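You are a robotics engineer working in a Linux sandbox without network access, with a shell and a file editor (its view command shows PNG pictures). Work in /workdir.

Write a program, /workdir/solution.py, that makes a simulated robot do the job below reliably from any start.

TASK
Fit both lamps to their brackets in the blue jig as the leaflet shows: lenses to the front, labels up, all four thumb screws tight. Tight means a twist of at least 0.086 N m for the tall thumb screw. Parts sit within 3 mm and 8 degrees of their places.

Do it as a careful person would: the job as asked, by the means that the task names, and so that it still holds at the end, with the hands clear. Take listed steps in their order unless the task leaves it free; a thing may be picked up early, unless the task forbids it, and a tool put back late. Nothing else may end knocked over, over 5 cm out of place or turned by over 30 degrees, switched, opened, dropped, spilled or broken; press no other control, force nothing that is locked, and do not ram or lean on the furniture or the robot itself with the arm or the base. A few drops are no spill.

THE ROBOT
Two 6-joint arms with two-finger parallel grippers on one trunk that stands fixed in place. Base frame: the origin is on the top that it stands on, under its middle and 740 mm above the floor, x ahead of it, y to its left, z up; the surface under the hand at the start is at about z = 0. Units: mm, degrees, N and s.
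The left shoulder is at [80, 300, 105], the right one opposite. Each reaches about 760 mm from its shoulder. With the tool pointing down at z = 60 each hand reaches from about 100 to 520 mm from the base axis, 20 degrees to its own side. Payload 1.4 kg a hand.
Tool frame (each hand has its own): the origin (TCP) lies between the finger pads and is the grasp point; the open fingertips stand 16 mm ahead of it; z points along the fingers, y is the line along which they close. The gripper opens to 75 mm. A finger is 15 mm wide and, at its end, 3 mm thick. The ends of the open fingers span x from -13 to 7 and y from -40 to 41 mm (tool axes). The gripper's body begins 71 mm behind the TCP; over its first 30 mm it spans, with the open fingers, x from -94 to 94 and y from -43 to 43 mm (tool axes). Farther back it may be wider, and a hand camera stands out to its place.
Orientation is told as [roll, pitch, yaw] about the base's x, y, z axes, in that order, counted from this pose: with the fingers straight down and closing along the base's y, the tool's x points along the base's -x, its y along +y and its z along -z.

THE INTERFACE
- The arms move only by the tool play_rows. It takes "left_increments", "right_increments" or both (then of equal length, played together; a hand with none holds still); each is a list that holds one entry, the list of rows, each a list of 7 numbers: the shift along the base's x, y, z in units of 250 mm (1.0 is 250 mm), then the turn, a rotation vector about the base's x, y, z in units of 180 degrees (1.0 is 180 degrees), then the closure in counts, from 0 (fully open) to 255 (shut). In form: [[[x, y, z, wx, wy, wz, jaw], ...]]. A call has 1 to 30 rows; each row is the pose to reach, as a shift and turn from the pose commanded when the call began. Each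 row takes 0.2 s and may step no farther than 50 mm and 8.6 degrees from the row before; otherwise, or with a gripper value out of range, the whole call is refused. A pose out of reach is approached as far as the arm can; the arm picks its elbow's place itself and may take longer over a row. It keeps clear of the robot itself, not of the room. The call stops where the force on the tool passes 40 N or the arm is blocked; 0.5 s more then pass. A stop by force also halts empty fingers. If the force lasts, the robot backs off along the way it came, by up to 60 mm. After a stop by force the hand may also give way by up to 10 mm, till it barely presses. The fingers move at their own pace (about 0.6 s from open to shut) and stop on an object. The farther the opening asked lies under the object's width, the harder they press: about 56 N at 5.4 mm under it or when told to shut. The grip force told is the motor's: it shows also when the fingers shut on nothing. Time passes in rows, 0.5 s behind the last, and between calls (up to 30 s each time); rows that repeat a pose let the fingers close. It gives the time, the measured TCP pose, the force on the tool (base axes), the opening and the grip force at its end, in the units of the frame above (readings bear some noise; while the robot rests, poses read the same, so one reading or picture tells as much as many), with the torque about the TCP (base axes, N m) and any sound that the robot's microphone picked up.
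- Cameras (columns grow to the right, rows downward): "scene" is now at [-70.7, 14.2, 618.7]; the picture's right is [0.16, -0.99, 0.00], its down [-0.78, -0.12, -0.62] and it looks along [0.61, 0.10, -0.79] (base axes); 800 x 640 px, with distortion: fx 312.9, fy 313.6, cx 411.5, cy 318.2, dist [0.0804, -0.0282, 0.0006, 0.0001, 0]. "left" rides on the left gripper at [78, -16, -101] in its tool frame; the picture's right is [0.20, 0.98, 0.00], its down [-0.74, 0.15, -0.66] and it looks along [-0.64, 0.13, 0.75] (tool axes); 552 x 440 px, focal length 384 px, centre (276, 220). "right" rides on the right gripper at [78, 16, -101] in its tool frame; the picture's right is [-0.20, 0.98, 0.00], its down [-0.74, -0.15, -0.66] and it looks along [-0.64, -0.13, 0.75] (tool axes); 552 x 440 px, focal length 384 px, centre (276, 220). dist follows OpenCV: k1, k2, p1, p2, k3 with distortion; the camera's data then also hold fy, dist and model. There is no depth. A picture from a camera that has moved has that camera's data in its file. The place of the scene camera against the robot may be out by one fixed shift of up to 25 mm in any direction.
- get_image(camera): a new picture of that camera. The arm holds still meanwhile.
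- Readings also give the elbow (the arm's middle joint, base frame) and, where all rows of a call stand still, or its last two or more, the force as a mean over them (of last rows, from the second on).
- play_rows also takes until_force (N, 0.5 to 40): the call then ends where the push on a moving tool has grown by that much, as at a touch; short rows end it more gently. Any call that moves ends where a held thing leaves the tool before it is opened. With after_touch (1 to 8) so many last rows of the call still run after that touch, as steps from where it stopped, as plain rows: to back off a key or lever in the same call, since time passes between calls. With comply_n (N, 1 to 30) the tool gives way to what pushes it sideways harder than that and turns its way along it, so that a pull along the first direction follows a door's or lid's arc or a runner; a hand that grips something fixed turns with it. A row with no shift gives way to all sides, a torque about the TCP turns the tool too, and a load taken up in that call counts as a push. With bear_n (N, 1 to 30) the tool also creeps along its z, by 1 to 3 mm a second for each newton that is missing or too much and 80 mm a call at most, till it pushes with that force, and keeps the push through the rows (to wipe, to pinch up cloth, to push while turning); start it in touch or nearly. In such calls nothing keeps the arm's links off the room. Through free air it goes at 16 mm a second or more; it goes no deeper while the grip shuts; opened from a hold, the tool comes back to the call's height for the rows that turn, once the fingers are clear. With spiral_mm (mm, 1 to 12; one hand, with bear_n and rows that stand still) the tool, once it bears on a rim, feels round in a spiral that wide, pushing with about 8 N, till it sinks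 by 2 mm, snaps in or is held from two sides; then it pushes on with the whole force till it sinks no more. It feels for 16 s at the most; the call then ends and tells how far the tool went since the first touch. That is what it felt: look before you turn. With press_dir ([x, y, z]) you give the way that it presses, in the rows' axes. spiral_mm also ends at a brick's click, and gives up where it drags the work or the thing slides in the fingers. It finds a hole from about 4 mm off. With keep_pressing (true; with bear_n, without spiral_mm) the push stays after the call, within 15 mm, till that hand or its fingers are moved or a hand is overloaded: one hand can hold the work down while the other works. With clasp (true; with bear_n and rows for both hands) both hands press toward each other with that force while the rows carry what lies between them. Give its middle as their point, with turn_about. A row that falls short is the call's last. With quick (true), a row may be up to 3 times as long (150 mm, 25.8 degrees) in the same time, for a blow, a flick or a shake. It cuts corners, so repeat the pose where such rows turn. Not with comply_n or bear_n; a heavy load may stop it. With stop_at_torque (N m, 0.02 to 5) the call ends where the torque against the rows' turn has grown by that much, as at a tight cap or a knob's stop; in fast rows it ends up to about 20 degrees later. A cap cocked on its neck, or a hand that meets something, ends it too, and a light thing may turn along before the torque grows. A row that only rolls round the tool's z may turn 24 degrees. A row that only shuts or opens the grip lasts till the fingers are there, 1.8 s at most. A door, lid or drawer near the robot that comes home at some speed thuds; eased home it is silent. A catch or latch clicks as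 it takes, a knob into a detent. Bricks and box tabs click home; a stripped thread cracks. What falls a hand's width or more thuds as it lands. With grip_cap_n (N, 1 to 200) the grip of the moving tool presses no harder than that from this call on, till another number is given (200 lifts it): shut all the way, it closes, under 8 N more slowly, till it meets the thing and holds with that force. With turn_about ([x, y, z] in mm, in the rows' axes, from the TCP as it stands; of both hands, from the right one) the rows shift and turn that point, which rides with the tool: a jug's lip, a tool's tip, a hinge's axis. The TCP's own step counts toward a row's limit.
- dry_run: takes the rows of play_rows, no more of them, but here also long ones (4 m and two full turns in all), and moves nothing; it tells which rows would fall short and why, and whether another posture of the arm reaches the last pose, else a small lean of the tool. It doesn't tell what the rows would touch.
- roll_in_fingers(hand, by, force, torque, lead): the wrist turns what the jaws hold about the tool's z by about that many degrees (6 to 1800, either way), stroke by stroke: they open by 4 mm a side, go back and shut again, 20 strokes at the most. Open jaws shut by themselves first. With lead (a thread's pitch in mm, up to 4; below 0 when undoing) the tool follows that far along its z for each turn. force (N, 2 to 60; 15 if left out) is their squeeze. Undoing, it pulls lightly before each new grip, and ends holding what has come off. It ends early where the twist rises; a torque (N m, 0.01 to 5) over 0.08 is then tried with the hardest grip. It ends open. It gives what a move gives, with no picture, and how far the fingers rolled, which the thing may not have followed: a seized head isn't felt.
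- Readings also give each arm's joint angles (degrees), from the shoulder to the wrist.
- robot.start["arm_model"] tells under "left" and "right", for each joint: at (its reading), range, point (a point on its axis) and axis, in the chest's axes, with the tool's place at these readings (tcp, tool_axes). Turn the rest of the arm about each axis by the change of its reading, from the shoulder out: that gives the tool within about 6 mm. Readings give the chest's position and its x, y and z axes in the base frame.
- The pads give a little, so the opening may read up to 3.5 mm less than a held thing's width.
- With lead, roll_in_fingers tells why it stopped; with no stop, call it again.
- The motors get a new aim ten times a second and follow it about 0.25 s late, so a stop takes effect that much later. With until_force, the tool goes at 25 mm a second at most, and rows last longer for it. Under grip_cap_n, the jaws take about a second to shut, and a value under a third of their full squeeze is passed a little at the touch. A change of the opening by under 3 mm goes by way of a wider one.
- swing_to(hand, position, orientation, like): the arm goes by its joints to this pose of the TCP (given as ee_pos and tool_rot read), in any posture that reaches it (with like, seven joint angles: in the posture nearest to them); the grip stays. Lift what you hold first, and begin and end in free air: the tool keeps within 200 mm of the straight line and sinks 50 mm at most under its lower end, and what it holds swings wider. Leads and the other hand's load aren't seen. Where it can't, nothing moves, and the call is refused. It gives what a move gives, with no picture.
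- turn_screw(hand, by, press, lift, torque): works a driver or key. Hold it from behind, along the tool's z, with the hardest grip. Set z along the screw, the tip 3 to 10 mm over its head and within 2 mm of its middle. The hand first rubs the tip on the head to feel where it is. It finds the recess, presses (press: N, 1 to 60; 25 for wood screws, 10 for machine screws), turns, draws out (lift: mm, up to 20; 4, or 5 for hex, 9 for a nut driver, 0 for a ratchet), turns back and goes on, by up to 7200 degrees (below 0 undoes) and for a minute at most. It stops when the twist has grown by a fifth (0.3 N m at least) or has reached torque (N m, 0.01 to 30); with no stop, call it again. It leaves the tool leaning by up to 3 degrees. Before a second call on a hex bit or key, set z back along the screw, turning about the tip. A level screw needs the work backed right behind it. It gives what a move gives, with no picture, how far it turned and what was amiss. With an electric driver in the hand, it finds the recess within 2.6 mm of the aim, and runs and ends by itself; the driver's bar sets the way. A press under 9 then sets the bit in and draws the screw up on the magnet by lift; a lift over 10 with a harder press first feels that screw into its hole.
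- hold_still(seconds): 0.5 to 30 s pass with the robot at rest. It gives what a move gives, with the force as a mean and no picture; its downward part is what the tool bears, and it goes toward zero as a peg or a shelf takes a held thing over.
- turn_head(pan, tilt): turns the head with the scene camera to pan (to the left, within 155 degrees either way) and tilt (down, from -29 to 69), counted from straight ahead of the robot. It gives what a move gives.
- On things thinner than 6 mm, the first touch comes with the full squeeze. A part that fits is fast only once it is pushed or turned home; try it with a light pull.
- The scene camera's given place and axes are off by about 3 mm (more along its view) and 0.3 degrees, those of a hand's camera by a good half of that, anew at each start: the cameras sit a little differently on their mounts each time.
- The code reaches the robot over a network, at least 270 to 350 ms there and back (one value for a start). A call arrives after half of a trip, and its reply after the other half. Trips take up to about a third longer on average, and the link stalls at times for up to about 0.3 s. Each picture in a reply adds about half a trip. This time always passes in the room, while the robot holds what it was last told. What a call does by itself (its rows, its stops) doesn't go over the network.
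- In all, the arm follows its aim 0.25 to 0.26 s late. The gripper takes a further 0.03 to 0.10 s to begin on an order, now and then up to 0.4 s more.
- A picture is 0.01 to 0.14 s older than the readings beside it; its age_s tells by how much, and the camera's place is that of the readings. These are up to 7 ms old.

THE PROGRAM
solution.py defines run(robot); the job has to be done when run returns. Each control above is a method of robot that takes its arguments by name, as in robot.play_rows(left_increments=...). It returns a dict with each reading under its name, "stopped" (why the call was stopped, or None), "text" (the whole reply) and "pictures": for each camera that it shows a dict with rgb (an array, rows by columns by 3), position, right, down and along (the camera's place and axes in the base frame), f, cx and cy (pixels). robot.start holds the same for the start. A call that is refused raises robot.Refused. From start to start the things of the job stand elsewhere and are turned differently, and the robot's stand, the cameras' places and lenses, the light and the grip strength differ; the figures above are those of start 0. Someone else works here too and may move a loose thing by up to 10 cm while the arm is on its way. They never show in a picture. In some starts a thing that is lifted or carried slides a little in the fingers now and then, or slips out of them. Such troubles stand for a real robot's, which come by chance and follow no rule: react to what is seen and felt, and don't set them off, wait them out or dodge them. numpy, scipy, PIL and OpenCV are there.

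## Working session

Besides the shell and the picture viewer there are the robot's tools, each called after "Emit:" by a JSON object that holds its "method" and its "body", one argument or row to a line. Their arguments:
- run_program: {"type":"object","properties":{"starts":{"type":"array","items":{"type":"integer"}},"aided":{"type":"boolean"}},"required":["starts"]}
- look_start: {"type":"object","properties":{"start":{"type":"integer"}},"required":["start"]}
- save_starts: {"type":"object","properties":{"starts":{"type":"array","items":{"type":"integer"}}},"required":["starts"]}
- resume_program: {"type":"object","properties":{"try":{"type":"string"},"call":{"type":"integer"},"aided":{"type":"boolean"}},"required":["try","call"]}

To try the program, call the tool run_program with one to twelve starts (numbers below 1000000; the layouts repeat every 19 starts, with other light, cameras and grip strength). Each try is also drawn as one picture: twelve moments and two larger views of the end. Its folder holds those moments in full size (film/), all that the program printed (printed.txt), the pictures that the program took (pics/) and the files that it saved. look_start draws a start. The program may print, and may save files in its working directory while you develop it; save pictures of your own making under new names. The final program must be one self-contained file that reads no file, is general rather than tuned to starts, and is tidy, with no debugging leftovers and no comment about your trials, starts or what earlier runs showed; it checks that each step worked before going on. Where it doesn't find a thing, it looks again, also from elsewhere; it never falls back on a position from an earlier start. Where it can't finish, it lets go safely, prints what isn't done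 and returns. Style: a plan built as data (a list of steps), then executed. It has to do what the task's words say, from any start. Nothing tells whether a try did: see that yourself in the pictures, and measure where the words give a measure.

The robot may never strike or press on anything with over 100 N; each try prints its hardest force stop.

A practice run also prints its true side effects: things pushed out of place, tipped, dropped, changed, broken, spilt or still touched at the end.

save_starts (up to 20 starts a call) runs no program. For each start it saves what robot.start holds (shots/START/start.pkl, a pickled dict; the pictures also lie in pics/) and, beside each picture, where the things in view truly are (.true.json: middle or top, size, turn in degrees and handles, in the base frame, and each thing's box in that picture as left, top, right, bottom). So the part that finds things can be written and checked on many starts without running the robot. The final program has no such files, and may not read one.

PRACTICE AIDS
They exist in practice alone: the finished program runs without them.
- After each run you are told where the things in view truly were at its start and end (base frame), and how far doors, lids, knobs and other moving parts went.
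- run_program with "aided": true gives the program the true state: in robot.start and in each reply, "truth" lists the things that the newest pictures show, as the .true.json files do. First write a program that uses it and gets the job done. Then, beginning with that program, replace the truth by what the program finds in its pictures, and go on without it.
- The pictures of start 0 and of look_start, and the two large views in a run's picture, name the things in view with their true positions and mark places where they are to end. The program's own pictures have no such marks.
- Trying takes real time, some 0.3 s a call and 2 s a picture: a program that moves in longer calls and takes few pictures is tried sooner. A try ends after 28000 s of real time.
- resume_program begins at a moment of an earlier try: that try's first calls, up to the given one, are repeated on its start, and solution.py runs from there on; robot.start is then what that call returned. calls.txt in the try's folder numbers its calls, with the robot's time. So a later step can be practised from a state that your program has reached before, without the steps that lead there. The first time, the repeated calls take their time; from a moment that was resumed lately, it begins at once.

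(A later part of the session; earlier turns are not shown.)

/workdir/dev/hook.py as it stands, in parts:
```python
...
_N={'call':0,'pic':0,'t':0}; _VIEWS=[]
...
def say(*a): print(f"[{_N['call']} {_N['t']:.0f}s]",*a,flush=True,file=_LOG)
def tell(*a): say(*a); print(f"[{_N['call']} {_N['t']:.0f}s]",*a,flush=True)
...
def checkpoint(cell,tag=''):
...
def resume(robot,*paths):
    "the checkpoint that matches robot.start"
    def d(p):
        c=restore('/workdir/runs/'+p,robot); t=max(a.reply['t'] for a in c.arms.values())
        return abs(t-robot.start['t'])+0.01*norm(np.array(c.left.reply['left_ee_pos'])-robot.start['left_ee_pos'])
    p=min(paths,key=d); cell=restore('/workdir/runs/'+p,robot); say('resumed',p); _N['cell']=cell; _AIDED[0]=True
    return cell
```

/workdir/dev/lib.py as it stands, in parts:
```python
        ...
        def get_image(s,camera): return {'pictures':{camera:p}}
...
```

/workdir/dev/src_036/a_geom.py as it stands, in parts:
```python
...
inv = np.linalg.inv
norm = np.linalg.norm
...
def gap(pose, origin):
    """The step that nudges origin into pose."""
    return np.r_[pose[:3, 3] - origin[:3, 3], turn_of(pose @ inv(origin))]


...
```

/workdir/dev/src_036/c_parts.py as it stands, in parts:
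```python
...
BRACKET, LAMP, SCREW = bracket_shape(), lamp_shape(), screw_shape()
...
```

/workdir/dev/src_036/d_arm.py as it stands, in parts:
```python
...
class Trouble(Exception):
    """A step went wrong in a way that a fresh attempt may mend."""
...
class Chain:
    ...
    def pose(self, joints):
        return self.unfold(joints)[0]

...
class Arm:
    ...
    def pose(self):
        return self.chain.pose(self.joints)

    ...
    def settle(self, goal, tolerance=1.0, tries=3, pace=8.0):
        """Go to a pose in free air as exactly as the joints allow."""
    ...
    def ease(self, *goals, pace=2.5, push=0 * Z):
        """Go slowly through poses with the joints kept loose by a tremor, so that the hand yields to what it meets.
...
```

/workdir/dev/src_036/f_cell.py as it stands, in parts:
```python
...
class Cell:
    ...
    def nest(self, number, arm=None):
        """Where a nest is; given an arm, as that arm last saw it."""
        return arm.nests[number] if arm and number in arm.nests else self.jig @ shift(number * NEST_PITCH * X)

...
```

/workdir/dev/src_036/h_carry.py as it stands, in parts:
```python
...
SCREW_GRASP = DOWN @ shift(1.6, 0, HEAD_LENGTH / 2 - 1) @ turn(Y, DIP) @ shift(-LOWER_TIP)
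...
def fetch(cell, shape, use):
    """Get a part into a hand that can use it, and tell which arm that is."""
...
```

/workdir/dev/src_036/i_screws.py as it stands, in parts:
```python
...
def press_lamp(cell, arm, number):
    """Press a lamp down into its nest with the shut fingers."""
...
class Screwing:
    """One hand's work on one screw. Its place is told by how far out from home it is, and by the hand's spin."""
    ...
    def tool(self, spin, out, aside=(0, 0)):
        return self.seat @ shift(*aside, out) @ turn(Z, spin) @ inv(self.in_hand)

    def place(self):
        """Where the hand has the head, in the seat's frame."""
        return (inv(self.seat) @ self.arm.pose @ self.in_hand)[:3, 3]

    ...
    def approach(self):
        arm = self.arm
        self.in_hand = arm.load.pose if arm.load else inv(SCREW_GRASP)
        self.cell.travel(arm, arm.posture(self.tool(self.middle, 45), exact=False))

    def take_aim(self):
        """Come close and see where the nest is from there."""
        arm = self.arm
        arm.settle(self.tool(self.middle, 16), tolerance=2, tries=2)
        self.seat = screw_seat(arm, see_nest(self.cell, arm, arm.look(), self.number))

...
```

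View /tmp/a.png

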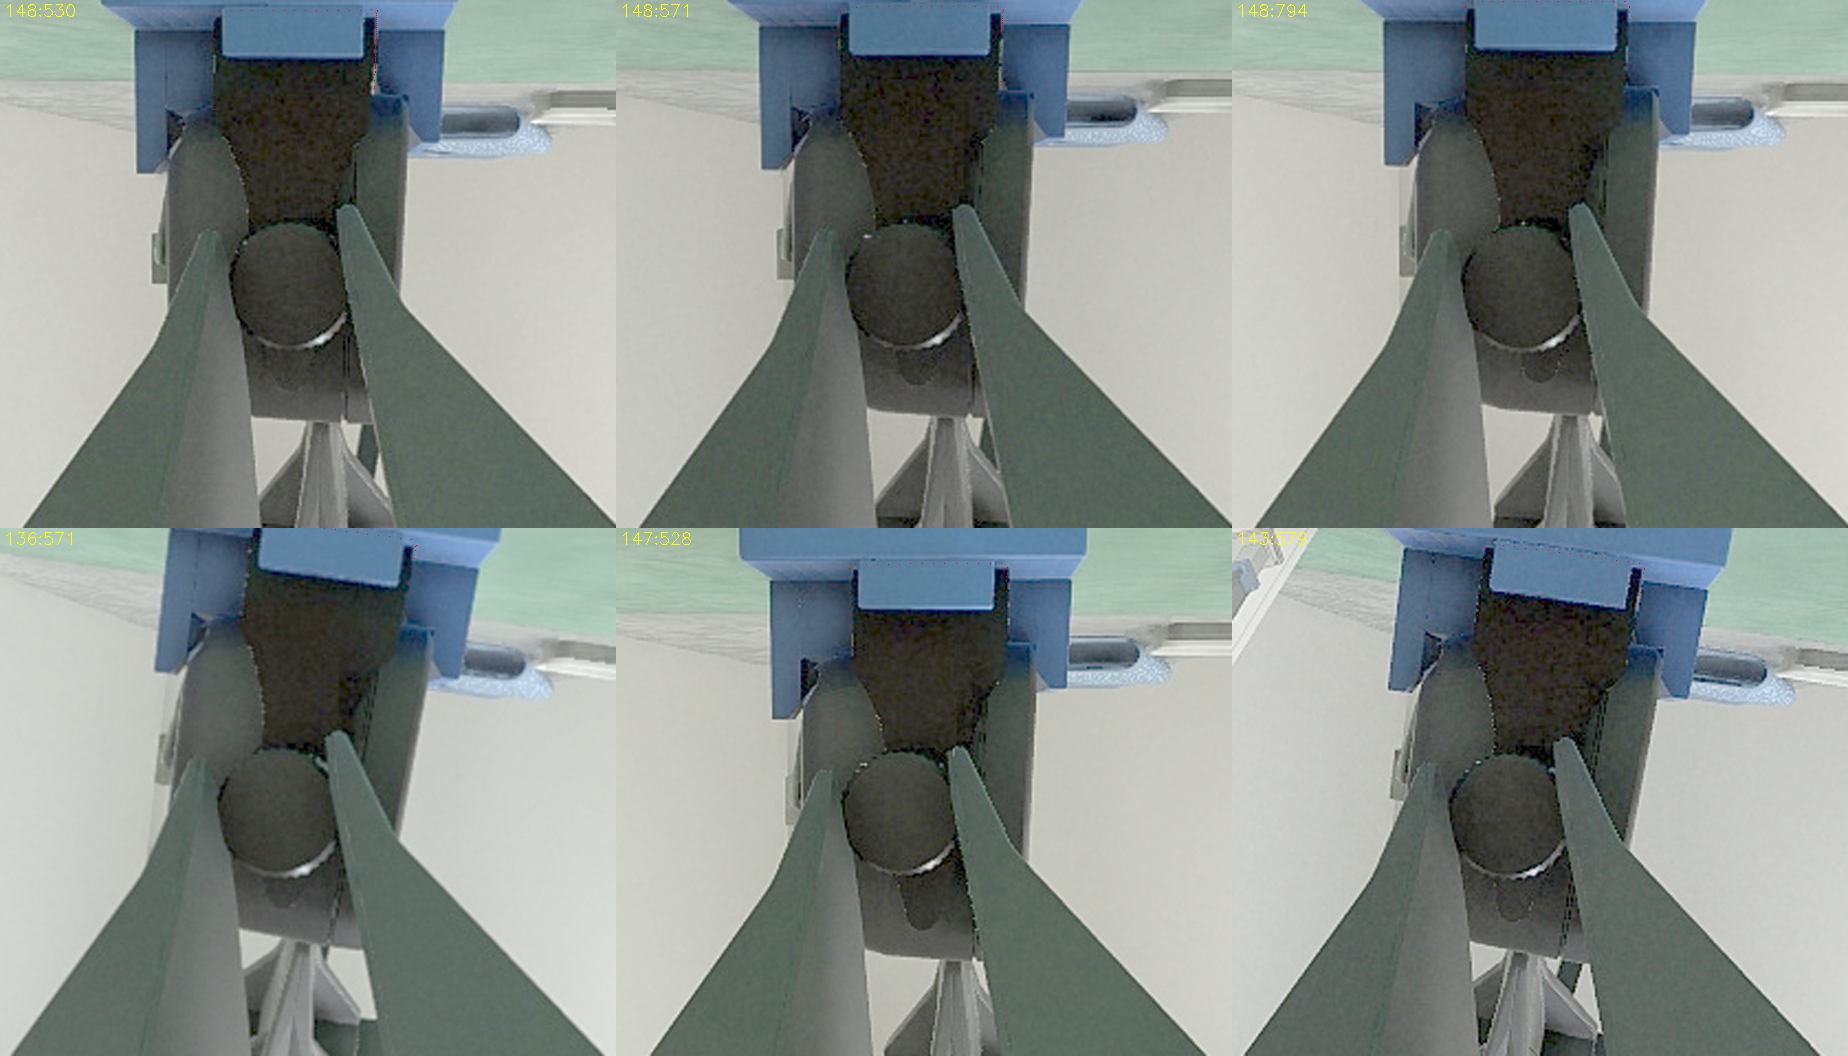

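```bash
cd /workdir
cat dev/res.py; cat dev/full.py; cat dev/mk.sh; ls runs/036_start148/ck; sed -n '150,200p' dev/hook.py
```

```text
def main(robot):
    global ATTEMPTS; ATTEMPTS=1
    cell=resume(robot,'025_start0/ck/0154.pkl','025_start2/ck/0146.pkl'); play_plan(cell,6,6)
def main(robot):
    global ATTEMPTS; ATTEMPTS=5
    _N['cap']=3600; _run(robot)
#!/bin/bash
# usage: mk.sh experiment.py
cd /workdir; cat src/[a-z]_*.py dev/hook.py dev/$1 > solution.py; python -c "import ast;ast.parse(open('solution.py').read())" && wc -l solution.py
0014.pkl
0040.pkl
0069.pkl
0121.pkl
0154.pkl
0185.pkl
0305.pkl
0408.pkl
0509.pkl
0608.pkl
0720.pkl
0859.pkl
0863.pkl
0865.pkl
_wrap('survey',_sv)
_fd=Arm.feel_down
def _fdn(s,goal,tip):
    o=_fd(s,goal,tip); say('  FELT',(o-goal)[2,3].round(1)); return o
Arm.feel_down=_fdn
_stt=Screwing.try_thread
def _sth(s,aside):
    o=_stt(s,aside); say('THREAD',o,aside,s.place(),near_truth(s.arm.hand,s.cell.nest(s.number)[:3,3])); return o
Screwing.try_thread=_sth
_sk=Screwing.turn_once
def _stk(s):
    out=s.out()
    try: _sk(s)
    finally:
        a=s.arm; h=s.cell.other(a); s.count=getattr(s,'count',0)+1
        say('STROKE',a.hand[0],s.number,f'{s.turned:.0f} out {out:.1f}',s.place(),f'spin {heading(inv(s.seat)@a.pose@s.in_hand):.0f}',f'twist {s.twist():.3f}',a.opening,'lag',a.command-a.joints,'helper',h.pose[:3,3]-s.cell.nest(s.number)[:3,3],'hT',h.reply[h.hand+'_ft_torque'],near_truth(a.hand,s.cell.nest(s.number)[:3,3]) if s.count%5==0 else '')
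Screwing.turn_once=_stk
_print=print
def play_plan(cell,first=0,last=99):
    cell.done|={step for _,step in PLAN[:first]}
    left=carry_out(cell,PLAN[:last+1]); tell('GAVE UP '+left[0] if left else 'DONE'); return left
class _Done(set):
    def add(s,step):
        new=step not in s; set.add(s,step)
        if new: say('===== done',step[0].__name__,[NAME.get(id(a),a) for a in step[1:]]); checkpoint(_N['cell'])
_ci=Cell.__init__
def _cinit(s,r): _ci(s,r); s.done=_Done(); _N['cell']=s
Cell.__init__=_cinit
def print(*a,**k):
    if 'file' not in k and not k: say('PRINT',*a)
    _print(*a,**k)
def resume(robot,*paths):
    "the checkpoint that matches robot.start"
    def d(p):
        c=restore('/workdir/runs/'+p,robot); t=max(a.reply['t'] for a in c.arms.values())
        return abs(t-robot.start['t'])+0.01*norm(np.array(c.left.reply['left_ee_pos'])-robot.start['left_ee_pos'])
    p=min(paths,key=d); cell=restore('/workdir/runs/'+p,robot); say('resumed',p); _N['cell']=cell; _AIDED[0]=True
    return cell
```

```bash
cd /workdir; cat src/h_carry.py
```

```text
# ---------------------------------------------------------------- planning how to get a part into a hand

DIP = 30.0  # by how much the fingers lean against a screw's axis
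LOWER_TIP = np.array([-5.1, 0, 16])  # the corner of the fingertips that lies deepest along a screw
SCREW_GRASP = DOWN @ shift(1.6, 0, HEAD_LENGTH / 2 - 1) @ turn(Y, DIP) @ shift(-LOWER_TIP)
EARS = [np.array([0, side * (EAR_FACE - EAR_THICKNESS / 2), AXIS_HEIGHT]) for side in (1, -1)]
STEEPEST = 49.0  # the hand leans no more than this near the table
DETOUR = 20.0  # the cost of setting a part down and taking it anew
TAKE, PUT = 0, 1

# The tool's pose in a part's frame. With a working grasp the part can be fitted; the others only move it about.
Grasp = namedtuple("Grasp", "pose cost working")
Rest = namedtuple("Rest", "pose cost slack")


def pitched(tip, degrees, depth=0.0):
    """A tool pose with the fingertips at or beyond a point, closing along y, and the hand leaning toward -x."""
    return shift(tip) @ turn(Y, -degrees) @ DOWN @ shift((depth - 16) * Z)


PITCHES = {pitch: 0.2 * abs(pitch - 15) + 0.6 * max(pitch - 30, 0) for pitch in range(-15, 50, 5)}  # with their costs
GRASPS = {
    BRACKET: [Grasp(pitched(ear - 13 * Z, pitch), PITCHES[pitch], True) for ear, pitch in product(EARS, PITCHES)]
    + [Grasp(pitched(ear, pitch, 4), 3, False) for ear, pitch in product(EARS, range(-110, 111, 10))],
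    LAMP: [Grasp(pitched((13 + 5.5 * np.sin(np.radians(pitch))) * Z, pitch), PITCHES[pitch], True) for pitch in PITCHES]
    + [Grasp(turn(X, roll) @ turn(Z, flip) @ pitched(0 * Z, pitch, 5), 3 + roll / 9, False)
       for roll, flip, pitch in product((0, 90), (0, 180), range(0, 360, 15))],
    SCREW: [Grasp(SCREW_GRASP, 0, True)]
    + [Grasp(pitched(0 * Z, pitch, 3.5 if abs(pitch) <= 120 else 0.5), 3, False) for pitch in range(-170, 181, 10)],
}


def rests_for(cell, thing):
    """The ways to set a part down on clear spots, which lie in front of each arm and between the two."""
    grid = np.array(list(product(range(150, 460, 15), range(-420, 421, 20), [5.0])))
    free = np.minimum(clearance(grid, cell.obstacles(thing)), cell.before_backdrop(grid))
    free -= norm(np.ptp(thing.shape.corners, axis=0)) / 2
    merits = [np.minimum(free, 50) - 0.15 * norm(grid[:, :2] - arm.base * [1, 0.8] - [280, 0], axis=1)
              for arm in cell.arms.values()]
    merits += [np.minimum(free, 50) - 0.15 * norm(grid[:, :2] - [190, 0], axis=1)] * 4
    rests = []
    for merit in merits:
        best = np.where(free > -99, merit, -np.inf).argmax()
        for k, (resting, slack) in enumerate(zip(STANCES[thing.shape], SLACKS[thing.shape])):
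            cost = DETOUR + 2 * max(5 - free[best], 0) + 6 * (k > 0)
            headings = [0] if thing.shape is SCREW and k == 0 else range(0, 360, 30)
            rests += [Rest(shift(*grid[best, :2], 0) @ pose, cost, slack) for pose in headed(resting, headings)]
        free[norm(grid - grid[best], axis=1) < 40] = -np.inf
    return rests


def eased(rest, pose, grasp):
    """A part's pose for setting it down, tilted within the rest's slack so that the hand leans less."""
    way = (pose @ grasp)[:3, 2]
    return turn_in_place(pose, unit(np.cross(way, -Z)), np.clip(np.degrees(np.arccos(-way[2])) - 34, 0, rest.slack))


class Handling:
    """The cheapest way to get a part into a hand that can use it, if need be by setting it down and taking it anew.

    grips are (arm, grasp) pairs, and ends the costs of using the part in each of them. The table of costs has an
    entry for taking and for putting the part in each rest, twin and grip; an entry is a guess until it is weighed.
    """

    def __init__(self, cell, thing, grips, ends):
        self.cell, self.thing, self.grips, self.ends = cell, thing, grips, np.array(ends)
        self.boxes, self.twins = cell.obstacles(thing), TWINS[thing.shape]
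        self.rests = [Rest(thing.pose, np.inf, 0)] + rests_for(cell, thing)
        ups = np.einsum("rj,tjk,hkl->lrth", [rest.pose[2] for rest in self.rests], self.twins, [g.pose for _, g in grips])
        leans, askew = np.degrees(np.arccos(np.clip(-ups[2], -1, 1))), np.abs(ups[1])
        guess = np.where(askew < 0.35, 0.4 * np.maximum(leans - 34, 0) + 10 * askew, np.inf)
        _, rest_costs, slacks = (np.array(column)[:, None, None] for column in zip(*self.rests))
        self.costs = np.array([np.where(leans <= STEEPEST, guess + [grasp.cost for _, grasp in grips], np.inf),
                               np.where(leans <= STEEPEST + slacks, guess + rest_costs, np.inf)])
        self.costs[:, 1:] += 3
        self.weighed = np.zeros(self.costs.shape, bool)
        self.find_route()

    def find_route(self):
        """The entries along the way that is cheapest for all that is known."""
        takes, puts = self.costs.min(2)
        held = self.ends
        for _ in range(4):
            resting = (takes + held).min(1)
            held = np.minimum(held, (puts + resting[:, None]).min(0))
        self.total, self.route, rest = (takes[0] + held).min(), [], 0
        while self.total < np.inf:
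            grip = (takes[rest] + held).argmin()
            self.route.append((TAKE, rest, self.costs[TAKE, rest, :, grip].argmin(), grip))
            if held[grip] == self.ends[grip]:
                break
            rest = (puts[:, grip] + resting).argmin()
            self.route.append((PUT, rest, self.costs[PUT, rest, :, grip].argmin(), grip))

    def poses(self, entry):
        """The arm, the grasp and the part's pose of an entry."""
        kind, rest, twin, grip = entry
        arm, grasp = self.grips[grip]
        pose = self.rests[rest].pose @ self.twins[twin]
        return arm, grasp, eased(self.rests[rest], pose, grasp.pose) if kind == PUT else pose

    def weigh_route(self):
        """Replace the guesses along the route by what the arms make of them; tells whether there were any."""
        guessed = [entry for entry in self.route if not self.weighed[entry]]
        for entry in guessed:
            arm, grasp, pose = self.poses(entry)
            tool = pose @ grasp.pose
            fingers = apply(tool, finger_points(OPENINGS[self.thing.shape]))
            rooms = np.minimum(clearance(fingers, self.boxes), fingers[:, 2] - floor_under(self.thing.shape, pose) + 2)
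            cost = 0.3 * (np.maximum(3 - rooms, 0) ** 2).sum() - 3 * (entry[1] > 0)
            cost += self.cell.strain(arm, [tool, backed(tool, 45), shift(45 * Z) @ tool], self.boxes) if cost < 60 else np.inf
            self.costs[entry] += cost
            self.weighed[entry] = True
        self.find_route()
        return bool(guessed)


def floor_under(shape, pose):
    return apply(pose, shape.corners)[:, 2].min()


def plan_handling(cell, things, use):
    """The best Handling for one of some parts; use(arm, grasp) lists the tool's poses at work, or is None."""
    grips, ends = list(product(cell.arms.values(), GRASPS[things[0].shape])), []
    for arm, grasp in grips:
        poses = use(arm, grasp.pose) if grasp.working else None
        ends.append(np.inf if poses is None else cell.strain(arm, poses, cell.obstacles()))
    ways = [Handling(cell, thing, grips, ends) for thing in things]
    while True:
        way = min(ways, key=lambda way: way.total - 200 * way.thing.on_jig + 0.02 * norm(way.thing.middle - cell.jig[:3, 3]))
        if way.total == np.inf:
            raise OutOfReach("no hand can get at the part")
        if not way.weigh_route():
            return way


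# ---------------------------------------------------------------- picking parts up and setting them down

def holds(arm, shape):
    return WIDTHS[shape][0] < arm.opening < WIDTHS[shape][1]


def see_held(cell, arm, view, fresh=False):
    """Refine the pose of a bracket or a lamp in the fingers, where it may have slid or swung."""
    load, tool = arm.load, arm.pose
    mm, degrees = ([3, 2, 3], [4, 4.5, 2.5]) if fresh else ([1.5, 0.15, 1.5], [0.3, 2.2, 0.3])

    def fit_from(slid, swung):
        guess = tool @ shift(slid * Z) @ shift(10 * Z) @ turn(Y, swung) @ shift(-10 * Z) @ load.pose
        return cell.sight(view, load.shape, guess, mm, degrees, but=load, axes=tool)

    fit = fit_from(0, 0)
    if fit.share < 0.78:
        fits = [fit_from(slid, swung) for slid, swung in product((0, 4, 9), (0, 7, -7)) if slid or swung]
        fit = max([fit] + fits, key=lambda each: each.share + 0.07 * (each is fit))
    if fit.share < 0.55 or not holds(arm, load.shape):
        load.doubtful = True
        raise Trouble("the part is no longer in the fingers as it was")
    load.pose = inv(tool) @ fit.place


def see_screw_held(cell, arm):
    """Refine where the head lies between the fingers; the camera looks along the screw."""
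    screw, tool = arm.load, arm.pose
    fit = cell.sight(arm.look(), SCREW, tool @ screw.pose, [3, 0.5, 2.5], 0.1, but=screw, axes=tool @ screw.pose)
    if not holds(arm, SCREW) or fit.share < 0.6:
        screw.doubtful = True
        raise Trouble("the screw is no longer in the fingers as it was")
    slid = (inv(tool @ screw.pose) @ fit.place)[:3, 3]
    screw.pose = screw.pose @ shift(slid - np.clip(slid[2], -1.5, 1.5) * Z)


def close_on(cell, arm, thing, in_hand):
    """Shut the fingers on a thing, which then is the arm's load."""
    arm.open_to(0)
    if not holds(arm, thing.shape):
        arm.open_to(OPENINGS[thing.shape])
        raise Trouble("the fingers did not close on the part")
    cell.things.remove(thing)
    arm.load, thing.pose, thing.in_holder, thing.doubtful = thing, in_hand, False, True


def take_screw(cell, arm, screw, grasp):
    """From a little way back, grasp a screw and lift it."""
    arm.settle(shift(0.4 * Z) @ screw.pose @ grasp.pose, tolerance=1.0, pace=4)
    close_on(cell, arm, screw, inv(grasp.pose))
    arm.ease(shift(12 * Z) @ arm.pose, pace=3)
    arm.move(shift(25 * Z) @ arm.pose)
    if grasp.working:
        see_screw_held(cell, arm)


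def take(cell, arm, thing, grasp):
    """From a little way back, grasp a bracket or a lamp and lift it."""
    aside = 0.4 * arm.side
    for allowed in (1.8, 1.8, 1.8, 2.2, 2.6, 3.0):
        goal = thing.pose @ grasp.pose @ shift(aside * Y)
        arm.settle(backed(goal, 24 if grasp.working else 42), tolerance=1.0, tries=2)
        arm.ease(shift(-Z) @ goal, pace=4)
        if arm.pose[2, 3] - goal[2, 3] < allowed:
            break
        # A finger has landed on the part, and the hand has rolled away from it.
        aside -= 1.1 * np.sign(turn_of(inv(goal) @ arm.pose)[0])
        arm.ease(stand_off(thing, grasp), pace=6)
        if not see_resting(cell, arm.look(), thing, 4):
            raise Trouble("the part is not where it was seen")
    else:
        raise Trouble("the fingers do not get around the part")
    slip = (inv(arm.pose) @ thing.pose - inv(grasp.pose))[:3, 3] * [1, 0, 1]
    close_on(cell, arm, thing, shift(slip) @ inv(grasp.pose))
    arm.move(shift(45 * Z) @ arm.pose, pace=10)
    see_held(cell, arm, arm.look(), fresh=True)


def stand_off(thing, grasp):
    """The pose from which the hand has its last look at a part before it grasps it."""
    return backed(thing.pose @ grasp.pose, 20 if thing.shape is SCREW else 32 if grasp.working else 50)


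def pick_up(cell, arm, thing, grasp):
    """Find a part from close by and take it; tells whether it still was where the grasp was planned for."""
    planned = thing.pose
    cell.park(cell.other(arm))
    view = cell.look_at(arm, thing.middle, planned @ grasp.pose, 195 if thing.shape is SCREW else 215)
    thing.doubtful = not seek(cell, view, thing) or norm((thing.pose - planned)[:2, 3]) > 30
    if thing.doubtful or norm(gap(thing.pose, planned) * [1, 1, 1, 1, 1, 2]) > 30:
        return False
    near = stand_off(thing, grasp)
    arm.open_to(OPENINGS[SCREW] if thing.shape is SCREW else 75)
    cell.travel(arm, arm.posture(backed(near, 25 * (thing.shape is SCREW)), exact=False))
    arm.settle(near, tolerance=2.5, tries=2)
    if not see_resting(cell, arm.look(), thing, 2.5):
        arm.move(backed(near, 25))
        thing.doubtful = True
        return False
    arm.open_to(OPENINGS[thing.shape])
    (take_screw if thing.shape is SCREW else take)(cell, arm, thing, grasp)
    return True


def put_down(cell, arm, pose):
    """Set the load down on the table at a pose, and draw the hand back."""
    thing = arm.load
    tool = pose @ inv(thing.pose)
    cell.travel(arm, arm.posture(shift(50 * Z) @ tool, exact=False))
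    arm.settle(shift(12 * Z) @ tool, tolerance=2, tries=2)
    arm.ease(shift(0.5 * Z) @ arm.feel_down(tool, apply(inv(tool), pose[:3, 3] * [1, 1, 0])))
    arm.open_to(OPENINGS[thing.shape])
    thing.pose, arm.load, thing.doubtful = arm.pose @ thing.pose, None, True
    cell.things.append(thing)
    arm.ease(backed(arm.pose, 20), pace=5)
    arm.move(backed(arm.pose, 35))
    arm.open_to(75)


def set_aside(cell, arm):
    """Set the load down wherever that is easiest."""
    thing, options = arm.load, []
    for rest, twin in product(rests_for(cell, thing), TWINS[thing.shape]):
        tool = eased(rest, rest.pose @ twin, inv(thing.pose)) @ inv(thing.pose)
        if abs(tool[2, 1]) < 0.35 and -tool[2, 2] > np.cos(np.radians(STEEPEST + 8)):
            options.append((rest.cost + 10 * abs(tool[2, 1]), [shift(45 * Z) @ tool, tool]))
    put_down(cell, arm, cell.choose(arm, options) @ thing.pose)


def fetch(cell, shape, use):
    """Get a part into a hand that can use it, and tell which arm that is."""
    for arm in cell.arms.values():
        if arm.load and (arm.load.doubtful or arm.load.shape is not shape or use(arm, inv(arm.load.pose)) is None):
            set_aside(cell, arm)
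        elif arm.load:
            return arm
    for _ in range(20):
        if not cell.loose(shape):
            search_table(cell, shape)
        doubtful = [thing for thing in cell.loose(shape) if thing.doubtful]
        if doubtful:
            examine(cell, doubtful[0])
            continue
        way = plan_handling(cell, cell.loose(shape), use)
        arm, grasp, way.thing.pose = way.poses(way.route[0])
        if not pick_up(cell, arm, way.thing, grasp):
            continue
        if len(way.route) == 1:
            arm.load.doubtful = False
            return arm
        put_down(cell, arm, way.poses(way.route[1])[2])
    raise Trouble("the part does not come to hand")


# ---------------------------------------------------------------- seating brackets and lamps

def seat_of(shape, nest):
    return nest @ shift((AXIS_HEIGHT if shape is LAMP else 0) * Z)


def see_nest(cell, arm, view, number):
    """Where a nest is as this arm reckons its own place, by the picture if that shows enough of it."""
    fit = cell.sight(view, NEST, cell.nest(number), 2.5, 0.6)
    if fit.share > 0.7 and fit.support > 60:
        arm.nests[number] = fit.place
    return cell.nest(number, arm)


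def lower_into(cell, arm, number, x):
    """Set the load down in a nest, coming from x and along its rear wall; tells whether it went all the way in."""
    load = arm.load
    high, low, to_wall, home = (54, 40, 0.5, 3.8) if load.shape is LAMP else (40, 22, 2.5, 2.4)

    def tool_for(x, z):
        return seat_of(load.shape, cell.nest(number, arm)) @ shift(x, 0, z) @ inv(load.pose)

    cell.travel(arm, arm.posture(tool_for(x, high), exact=False))
    see_held(cell, arm, arm.look())
    arm.settle(tool_for(x, low), tolerance=1.5, tries=2)
    view = arm.look()
    see_held(cell, arm, view)
    see_nest(cell, arm, view, number)
    arm.settle(tool_for(x, low - 4), tolerance=1.0)
    arm.ease(tool_for(x, 10), tool_for(to_wall, 6), tool_for(0.5, -1.5), pace=2.5, push=-4 * Z)
    miss = gap(arm.pose @ load.pose, tool_for(0, 0) @ load.pose)
    if miss[2] < home and norm(miss[:2]) < 4:
        arm.play(arm.shaken(arm.joints))
        return True
    arm.ease(tool_for(x, low), pace=4)
    return False


def on_nest(cell, shape, number):
    return next((thing for thing in cell.things if thing.shape is shape and thing.on_jig
                 and norm((thing.pose - cell.nest(number))[:2, 3]) < 40), None)


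def inspect(cell, arm, shape, number):
    """Look for a part in a nest, list it as fitted or as lying askew there, and tell whether it is there at all."""
    thing = on_nest(cell, shape, number)
    if thing is None:
        thing = Thing(shape, seat_of(shape, cell.nest(number)))
        cell.things.append(thing)
    for yaw in (0, -30 * arm.side):
        view = cell.look_at(arm, apply(cell.nest(number), 25 * Z), tool_pose(0 * X, (0, -15, yaw)), 205)
        seat = seat_of(shape, see_nest(cell, arm, view, number))
        fit = cell.sight(view, shape, seat, 1.5, 2, but=thing)
        if fit.share < 0.68:
            tilts = product((0, 12, -12, 25, -25), (0, 10, -10))
            fits = [cell.sight(view, shape, seat @ shift(5 * Z) @ turn(Y, a) @ turn(X, b), 5, 6, but=thing) for a, b in tilts]
            fit = max([fit] + fits, key=lambda each: each.share + 0.1 * (each is fit))
        if fit.share > 0.6:
            break
    pose = fit.place @ turn(X, 180 * (shape is LAMP and upper_face(view, fit.place) == "blank"))
    miss = gap(pose, seat)
    thing.fitted = fit.share > 0.6 and norm(miss[:3]) < 4.5 and norm(miss[3:]) < 8
    thing.pose, thing.doubtful, thing.examined = seat if thing.fitted else pose, False, True
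    (cell.done.add if thing.fitted else cell.done.discard)((seat_part, shape, number))
    if fit.share <= 0.6:
        cell.things.remove(thing)
    return fit.share > 0.6


def seat_part(cell, shape, number):
    """Put a bracket into a nest, or a lamp into the bracket there."""
    def use(arm, grasp):
        tool = seat_of(shape, cell.nest(number, arm)) @ grasp
        return [tool, shift(36 * Z) @ tool]

    for x in (0, -1.5, 1.5):
        arm = fetch(cell, shape, use)
        if not lower_into(cell, arm, number, x):
            continue
        arm.open_to(75 if shape is LAMP else 16)
        thing, arm.load = arm.load, None
        thing.pose = seat_of(shape, cell.nest(number, arm))
        cell.things.append(thing)
        arm.ease(backed(arm.pose, 20), pace=5)
        arm.move(backed(arm.pose, 20))
        arm.open_to(75)
        if not inspect(cell, arm, shape, number):
            raise Trouble("the part does not show in its nest")
        if thing.fitted:
            return
    if arm.load:
        arm.load.doubtful = True
    raise Trouble("the part does not go into its nest")
```

```bash
cd /workdir; cat > dev/x20.py <<'EOF'
def TT(w,tag):
    a=w.arm; T=_N['robot'].get_image(camera=a.hand).get('truth') or []
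    n=w.cell.nest(w.number)[:3,3]
    out=[(t['name'].split()[-1],t['centre'],t['yaw'],t['tilt']) for t in T if t['name'].split()[-1] in('screw','bracket','lamp') and norm(np.array(t['centre'][:2])-n[:2])<75]
    tell('   TT',tag,'place',w.place(),'abs',(a.pose@w.in_hand)[:3,3],out)
def unhook(w):
    a=w.arm
    a.ease(w.tool(w.middle,14),pace=3)
    for _ in range(3):
        if w.place()[2]>11: return
        tell('caught; unscrew'); a.ease(w.tool(w.spins[0],w.place()[2]+3),pace=25); a.ease(w.tool(w.spins[0],14),pace=3)
def main(robot):
    _N['cap']=1e9
    cell=resume(robot,'036_start148/ck/0509.pkl')
    arm=cell.right; w=cell.screwings['right',0]=Screwing(cell,arm,0)
    fetch(cell,SCREW,lambda user,grasp:[w.tool(w.middle,16)] if user is arm else None)
    w.approach(); TT(w,'before press'); press_lamp(cell,cell.left,0); checkpoint(cell,'pressed'); TT(w,'pressed')
    w.take_aim(); checkpoint(cell,'aimed'); tell('seat',w.seat[:3,3],'spins',w.spins,'in_hand',gap(w.in_hand,inv(SCREW_GRASP)))
    for aside in [(0.5,0),(1.7,0),(0.5,1.4),(0.5,-1.4),(3,0),(3,-1.4)]:
        arm.settle(w.tool(w.middle,12,aside),tolerance=0.7); TT(w,f'{aside} aimed')
        arm.ease(w.tool(w.middle,9.5,aside),pace=1.0); TT(w,'near')
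        arm.ease(w.tool(w.middle,4.5,aside),pace=1.0); TT(w,'pushed')
        unhook(w)
EOF
dev/mk.sh x20.py
```

```text
2165 solution.py
```

Emit:
{"method": "resume_program", "body": {
  "try": "036_start148",
  "call": 509,
  "aided": true
}}

```text
start 148: the program ran to its end; ended at 1913 s after 77 calls; force stops 0; side effects: wb lamp1 is still touched; wb screw1l is still touched; picture: runs/037_start148/film.png
truly, at the start (base frame, mm): steel lamp bracket middle [209.0, 250.0, 28.0], turned 12.0 degrees; taped spot lamp middle [411.0, 252.0, 33.0], turned -112.0 degrees; steel lamp bracket middle [210.0, 357.0, 28.0], turned -70.0 degrees; taped spot lamp middle [383.0, 371.0, 33.0], turned -100.0 degrees; tall thumb screw middle [192.0, -130.0, 17.0], turned -69.0 degrees; tall thumb screw middle [174.0, -83.0, 17.0], turned -69.0 degrees; tall thumb screw middle [156.0, -37.0, 17.0], turned -69.0 degrees; tall thumb screw middle [292.0, -52.0, 9.0], turned 151.0 degrees; leaflet middle [605.0, 124.0, 133.0], turned -95.0 degrees; screw holder middle [165.0, -60.0, 8.0], turned -69.0 degrees
truly, at the end (base frame, mm): steel lamp bracket middle [435.0, 70.0, 91.0], turned 90.0 degrees; taped spot lamp middle [441.0, 71.0, 108.0], turned -90.0 degrees; steel lamp bracket middle [299.0, 70.0, 90.0], turned -90.0 degrees; taped spot lamp middle [305.0, 71.0, 108.0], turned -90.0 degrees; tall thumb screw middle [435.0, 32.0, 108.0], turned 0.0 degrees; tall thumb screw middle [296.0, 20.0, 104.0], turned -1.0 degrees; tall thumb screw middle [299.0, 109.0, 108.0], turned -180.0 degrees; screw holder middle [165.0, -60.0, 8.0], turned -69.0 degrees; leaflet middle [605.0, 124.0, 133.0], turned -95.0 degrees
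  19.47 101.01] [('bracket', [299.0, 70.0, 90.0], -90.0, 0), ('lamp', [305.0, 71.0, 108.0], -90.0, 90), ('screw', [297.0, 24.0, 101.0], 1.0, 89), ('screw', [299.0, 109.0, 108.0], -180.0, 90)]
[563 1850s]    TT (0.5, -1.4) aimed place [-0.82 -0.29 11.18] abs [299.38  16.91 106.53] [('bracket', [299.0, 70.0, 90.0], -90.0, 0), ('lamp', [305.0, 71.0, 108.0], -90.0, 90), ('screw', [298.0, 21.0, 107.0], 0.0, 91), ('screw', [299.0, 109.0, 108.0], -180.0, 90)]
[565 1854s]    TT near place [-2.28 -1.83  9.22] abs [300.88  18.91 105.07] [('bracket', [299.0, 70.0, 90.0], -90.0, 0), ('lamp', [305.0, 71.0, 108.0], -90.0, 90), ('screw', [299.0, 24.0, 106.0], 0.0, 91), ('screw', [299.0, 109.0, 108.0], -180.0, 90)]
[567 1859s]    TT pushed place [-4.94 -1.84  8.33] abs [300.87  19.81 102.42] [('bracket', [299.0, 70.0, 90.0], -90.0, 0), ('lamp', [305.0, 71.0, 108.0], -90.0, 90), ('screw', [300.0, 24.0, 103.0], 0.0, 90), ('screw', [299.0, 109.0, 108.0], -180.0, 90)]
[572 1874s]    TT (3, 0) aimed place [ 2.69 -0.57 12.08] abs [299.69  15.99 110.03] [('bracket', [299.0, 70.0, 90.0], -90.0, 0), ('lamp', [305.0, 71.0, 108.0], -90.0, 90), ('screw', [297.0, 21.0, 111.0], -1.0, 91), ('screw', [299.0, 109.0, 108.0], -180.0, 90)]
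[574 1878s]    TT near place [-0.6   0.81  9.47] abs [298.25  18.6  106.77] [('bracket', [299.0, 70.0, 90.0], -90.0, 0), ('lamp', [305.0, 71.0, 108.0], -90.0, 90), ('screw', [297.0, 23.0, 108.0], 0.0, 91), ('screw', [299.0, 109.0, 108.0], -180.0, 90)]
[576 1884s]    TT pushed place [-4.62  0.82  8.68] abs [298.21  19.42 102.76] [('bracket', [299.0, 70.0, 90.0], -90.0, 0), ('lamp', [305.0, 71.0, 108.0], -90.0, 90), ('screw', [297.0, 24.0, 103.0], 0.0, 90), ('screw', [299.0, 109.0, 108.0], -180.0, 90)]
[581 1898s]    TT (3, -1.4) aimed place [ 2.7  -1.12 11.56] abs [300.23  16.51 110.04] [('bracket', [299.0, 70.0, 90.0], -90.0, 0), ('lamp', [305.0, 71.0, 108.0], -90.0, 90), ('screw', [299.0, 21.0, 111.0], -1.0, 92), ('screw', [299.0, 109.0, 108.0], -180.0, 90)]
[583 1903s]    TT near place [-0.5   0.1  10.18] abs [298.98  17.9  106.86] [('bracket', [299.0, 70.0, 90.0], -90.0, 0), ('lamp', [305.0, 71.0, 108.0], -90.0, 90), ('screw', [297.0, 23.0, 108.0], 0.0, 91), ('screw', [299.0, 109.0, 108.0], -180.0, 90)]
[585 1908s]    TT pushed place [-3.64 -0.02  8.3 ] abs [299.05  19.81 103.74] [('bracket', [299.0, 70.0, 90.0], -90.0, 0), ('lamp', [305.0, 71.0, 108.0], -90.0, 90), ('screw', [298.0, 24.0, 104.0], 0.0, 91), ('screw', [299.0, 109.0, 108.0], -180.0, 90)]
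```

```bash
cd /workdir; grep -E "TT|seat |checkpoint|PICKED|caught" runs/037_start148/log.txt | sed -e "s/('bracket', \[299.0, 70.0, 90.0\], -90.0, 0), //; s/('lamp', \[305.0, 71.0, 108.0\], -90.0, 90), //; s/, ('screw', \[299.0, 109.0, 108.0\], -180.0, 90)//" | cut -c1-220; ls runs/037_start148/ck; grep -E "TT|seat |checkpoint|PICKED|caught" runs/037_start148/log.txt | head -3 | cut -c1-400
```

```text
[524 1736s] PICKED right True [ 0.66 -0.41  0.38] 19.4 [152.98 -37.61  61.23] lean 0 [('screw', [157.0, -35.0, 55.0], -69.0, 1)]
[526 1744s]    TT before press place [ 1.06  2.28 44.77] abs [297.77 -17.3  109.02] [('bracket', [299.0, 70.0, 91.0], -90.0, 0), ('lamp', [305.0, 70.0, 108.0], -90.0, 90), ('screw', [299.0, 108.0, 108.0], 180.0, 90)]
[530 1762s] checkpoint pressed
[531 1762s]    TT pressed place [ 0.57  2.26 45.28] abs [297.79 -17.81 108.53] [('lamp', [305.0, 70.0, 108.0], -90.0, 90), ('screw', [299.0, 108.0, 108.0], -180.0, 90)]
[533 1767s] checkpoint aimed
[533 1767s] seat [298.91  28.08 107.43] spins [np.float64(52.5), np.float64(45.0), np.float64(37.5), np.float64(30.0), np.float64(22.5), np.float64(15.0), np.float64(7.5), np.float64(0.0), np.float64(-7.5), np.float64(-1
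[537 1778s]    TT (0.5, 0) aimed place [ 1.2   0.07 11.56] abs [299.03  16.5  108.55] [('lamp', [305.0, 70.0, 108.0], -90.0, 90), ('screw', [298.0, 21.0, 110.0], 1.0, 90), ('screw', [299.0, 108.0, 108.0], -180.0, 90)]
[539 1782s]    TT near place [-4.02  1.41  9.7 ] abs [297.64  18.38 103.35] [('lamp', [305.0, 70.0, 108.0], -90.0, 90), ('screw', [296.0, 23.0, 104.0], 1.0, 90), ('screw', [299.0, 108.0, 108.0], -180.0, 90)]
[541 1788s]    TT pushed place [-5.6   0.44  9.52] abs [298.6   18.59 101.77] [('lamp', [305.0, 70.0, 108.0], -90.0, 90), ('screw', [297.0, 23.0, 102.0], 1.0, 89), ('screw', [299.0, 108.0, 108.0], -180.0, 90)]
[545 1799s]    TT (1.7, 0) aimed place [ 2.15 -0.34 11.96] abs [299.46  16.11 109.49] [('lamp', [305.0, 70.0, 108.0], -90.0, 90), ('screw', [299.0, 20.0, 110.0], 0.0, 91), ('screw', [299.0, 108.0, 108.0], -180.0, 90)]
[547 1804s]    TT near place [-2.38  0.75 10.4 ] abs [298.32  17.68 104.98] [('lamp', [305.0, 70.0, 108.0], -90.0, 90), ('screw', [296.0, 23.0, 106.0], 1.0, 90), ('screw', [299.0, 108.0, 108.0], -180.0, 90)]
[549 1809s]    TT pushed place [-4.39  0.13  8.7 ] abs [298.9   19.41 102.98] [('screw', [298.0, 24.0, 103.0], 1.0, 89)]
[554 1824s]    TT (0.5, 1.4) aimed place [ 0.39  1.7  12.46] abs [297.42  15.59 107.74] [('lamp', [305.0, 70.0, 108.0], -90.0, 90), ('screw', [295.0, 20.0, 108.0], 0.0, 91), ('screw', [299.0, 108.0, 108.0], -180.0, 90)]
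[556 1828s]    TT near place [-2.27  0.8  10.01] abs [298.26  18.07 105.09] [('lamp', [305.0, 70.0, 108.0], -90.0, 90), ('screw', [296.0, 23.0, 106.0], 0.0, 90), ('screw', [299.0, 108.0, 108.0], -180.0, 90)]
[558 1834s]    TT pushed place [-6.36  1.33  8.63] abs [297.69  19.47 101.01] [('screw', [297.0, 24.0, 101.0], 1.0, 89)]
[563 1850s]    TT (0.5, -1.4) aimed place [-0.82 -0.29 11.18] abs [299.38  16.91 106.53] [('screw', [298.0, 21.0, 107.0], 0.0, 91)]
[565 1854s]    TT near place [-2.28 -1.83  9.22] abs [300.88  18.91 105.07] [('screw', [299.0, 24.0, 106.0], 0.0, 91)]
[567 1859s]    TT pushed place [-4.94 -1.84  8.33] abs [300.87  19.81 102.42] [('screw', [300.0, 24.0, 103.0], 0.0, 90)]
[572 1874s]    TT (3, 0) aimed place [ 2.69 -0.57 12.08] abs [299.69  15.99 110.03] [('screw', [297.0, 21.0, 111.0], -1.0, 91)]
[574 1878s]    TT near place [-0.6   0.81  9.47] abs [298.25  18.6  106.77] [('screw', [297.0, 23.0, 108.0], 0.0, 91)]
[576 1884s]    TT pushed place [-4.62  0.82  8.68] abs [298.21  19.42 102.76] [('screw', [297.0, 24.0, 103.0], 0.0, 90)]
[581 1898s]    TT (3, -1.4) aimed place [ 2.7  -1.12 11.56] abs [300.23  16.51 110.04] [('screw', [299.0, 21.0, 111.0], -1.0, 92)]
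[583 1903s]    TT near place [-0.5   0.1  10.18] abs [298.98  17.9  106.86] [('screw', [297.0, 23.0, 108.0], 0.0, 91)]
[585 1908s]    TT pushed place [-3.64 -0.02  8.3 ] abs [299.05  19.81 103.74] [('screw', [298.0, 24.0, 104.0], 0.0, 91)]
0530.pkl
0533.pkl
[524 1736s] PICKED right True [ 0.66 -0.41  0.38] 19.4 [152.98 -37.61  61.23] lean 0 [('screw', [157.0, -35.0, 55.0], -69.0, 1)]
[526 1744s]    TT before press place [ 1.06  2.28 44.77] abs [297.77 -17.3  109.02] [('bracket', [299.0, 70.0, 91.0], -90.0, 0), ('lamp', [305.0, 70.0, 108.0], -90.0, 90), ('screw', [299.0, 108.0, 108.0], 180.0, 90)]
[530 1762s] checkpoint pressed
```

```bash
cd /workdir
cat > dev/x21.py <<'EOF'
def TT(w,tag):
    a=w.arm; T=_N['robot'].get_image(camera=a.hand).get('truth') or []
    n=w.cell.nest(w.number)[:3,3]
    out=[(t['centre'],t['yaw'],t['tilt']) for t in T if t['name'].split()[-1] in('screw',) and norm(np.array(t['centre'][:2])-n[:2])<75 and t['centre'][1]<n[1]]
    say('   TT',tag,'place',w.place(),out)
def unhook(w):
    a=w.arm
    a.ease(w.tool(w.middle,15),pace=3)
    for _ in range(3):
        if w.place()[2]>12: return
        say('caught; unscrew'); a.ease(w.tool(w.spins[0],w.place()[2]+2),pace=25); a.ease(w.tool(w.spins[0],15),pace=3)
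    raise Trouble('stuck')
def scan(w,z,x,amp,rate,period=12):
    outs=np.arange(12.5,4.5,-rate); k=np.arange(len(outs))
    zig=amp*(2/np.pi)*np.arcsin(np.sin(2*np.pi*k/period))
    w.arm.settle(w.tool(w.middle,13,(z,x)),tolerance=1.2,tries=2)
    w.arm.ease(*[w.tool(w.middle,o,(z,x+s)) for o,s in zip(outs,zig)],pace=50)
    TT(w,f'z{z} x{x} amp{amp} rate{rate}'); unhook(w)
def main(robot):
    _N['cap']=1e9
    cell=resume(robot,'036_start148/ck/0509.pkl')
    arm=cell.right; w=cell.screwings['right',0]=Screwing(cell,arm,0)
    fetch(cell,SCREW,lambda user,grasp:[w.tool(w.middle,16)] if user is arm else None)
    w.approach(); press_lamp(cell,cell.left,0)
    w.take_aim(); say('TT seat',w.seat[:3,3])
    for rep in range(3):
        for a in [(4,0,2.6,0.15),(2.5,-2.4,0,0.4),(2.5,0,2.6,0.15),(2.5,-1.2,0,0.4),(5.5,0,2.6,0.15),(4,-1.8,0,0.4)]: scan(w,*a)
EOF
dev/mk.sh x21.py
```

```text
2169 solution.py
```

Emit:
{"method": "resume_program", "body": {
  "try": "036_start148",
  "call": 509,
  "aided": true
}}

```text
start 148: the program ran to its end; ended at 2274 s after 138 calls; force stops 0; side effects: wb lamp1 is still touched; wb screw1l is still touched; picture: runs/038_start148/film.png
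truly, at the start (base frame, mm): steel lamp bracket middle [209.0, 250.0, 28.0], turned 12.0 degrees; taped spot lamp middle [411.0, 252.0, 33.0], turned -112.0 degrees; steel lamp bracket middle [210.0, 357.0, 28.0], turned -70.0 degrees; taped spot lamp middle [383.0, 371.0, 33.0], turned -100.0 degrees; tall thumb screw middle [192.0, -130.0, 17.0], turned -69.0 degrees; tall thumb screw middle [174.0, -83.0, 17.0], turned -69.0 degrees; tall thumb screw middle [156.0, -37.0, 17.0], turned -69.0 degrees; tall thumb screw middle [292.0, -52.0, 9.0], turned 151.0 degrees; leaflet middle [605.0, 124.0, 133.0], turned -95.0 degrees; screw holder middle [165.0, -60.0, 8.0], turned -69.0 degrees
truly, at the end (base frame, mm): steel lamp bracket middle [435.0, 70.0, 91.0], turned 90.0 degrees; taped spot lamp middle [441.0, 71.0, 108.0], turned -90.0 degrees; steel lamp bracket middle [299.0, 70.0, 90.0], turned -90.0 degrees; taped spot lamp middle [305.0, 70.0, 108.0], turned -90.0 degrees; tall thumb screw middle [435.0, 32.0, 108.0], turned 0.0 degrees; tall thumb screw middle [435.0, 109.0, 108.0], turned 180.0 degrees; tall thumb screw middle [298.0, 19.0, 104.0], turned 1.0 degrees; tall thumb screw middle [299.0, 108.0, 108.0], turned -180.0 degrees; screw holder middle [165.0, -60.0, 8.0], turned -69.0 degrees; leaflet middle [605.0, 124.0, 133.0], turned -95.0 degrees
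```

```bash
cd /workdir; grep -E "TT|PICKED|caught|STOP" runs/038_start148/log.txt | cut -c1-200
```

```text
[524 1736s] PICKED right True [ 0.53 -0.08  0.31] 19.4 [153.38 -37.74  61.03] lean 0 [('screw', [156.0, -36.0, 54.0], -69.0, 0)]
[531 1766s] TT seat [299.62  27.39 107.33]
[538 1800s]    TT z4 x0 amp2.6 rate0.15 place [ 0.47 -0.4   5.07] [([299.0, 27.0, 108.0], 1.0, 90)]
[543 1819s]    TT z2.5 x-2.4 amp0 rate0.4 place [ 0.37 -1.92  5.35] [([299.0, 28.0, 108.0], 1.0, 91)]
[550 1853s]    TT z2.5 x0 amp2.6 rate0.15 place [-4.5   1.48  7.98] [([297.0, 24.0, 103.0], 0.0, 90)]
[555 1872s]    TT z2.5 x-1.2 amp0 rate0.4 place [-4.42 -0.39  7.7 ] [([300.0, 24.0, 103.0], 0.0, 90)]
[563 1910s]    TT z5.5 x0 amp2.6 rate0.15 place [1.03 0.03 5.14] [([299.0, 27.0, 108.0], 0.0, 90)]
[569 1933s]    TT z4 x-1.8 amp0 rate0.4 place [ 0.52 -1.56  4.75] [([299.0, 28.0, 108.0], 1.0, 90)]
[577 1971s]    TT z4 x0 amp2.6 rate0.15 place [ 0.72 -0.82  4.76] [([299.0, 28.0, 108.0], 1.0, 90)]
[583 1993s]    TT z2.5 x-2.4 amp0 rate0.4 place [ 0.36 -1.87  5.06] [([299.0, 28.0, 108.0], 1.0, 90)]
[591 2031s]    TT z2.5 x0 amp2.6 rate0.15 place [ 0.5  -0.53  4.85] [([299.0, 28.0, 108.0], 1.0, 90)]
[596 2050s]    TT z2.5 x-1.2 amp0 rate0.4 place [ 0.36 -1.5   4.56] [([299.0, 29.0, 108.0], 1.0, 90)]
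[603 2084s]    TT z5.5 x0 amp2.6 rate0.15 place [ 0.98 -1.1   5.81] [([299.0, 27.0, 108.0], 1.0, 89)]
[608 2103s]    TT z4 x-1.8 amp0 rate0.4 place [ 0.71 -1.49  6.08] [([299.0, 27.0, 108.0], 1.0, 90)]
[615 2137s]    TT z4 x0 amp2.6 rate0.15 place [ 0.76 -0.95  5.37] [([299.0, 28.0, 108.0], 1.0, 90)]
[620 2156s]    TT z2.5 x-2.4 amp0 rate0.4 place [ 0.31 -1.51  4.54] [([299.0, 28.0, 108.0], 2.0, 90)]
[628 2194s]    TT z2.5 x0 amp2.6 rate0.15 place [ 0.18 -0.85  3.95] [([299.0, 29.0, 108.0], 1.0, 90)]
[633 2213s]    TT z2.5 x-1.2 amp0 rate0.4 place [ 0.34 -1.79  4.87] [([299.0, 28.0, 108.0], 2.0, 90)]
[641 2251s]    TT z5.5 x0 amp2.6 rate0.15 place [ 1.47 -0.67  6.8 ] [([299.0, 26.0, 109.0], 2.0, 89)]
[646 2270s]    TT z4 x-1.8 amp0 rate0.4 place [ 0.75 -1.61  5.97] [([299.0, 27.0, 108.0], 1.0, 90)]
```

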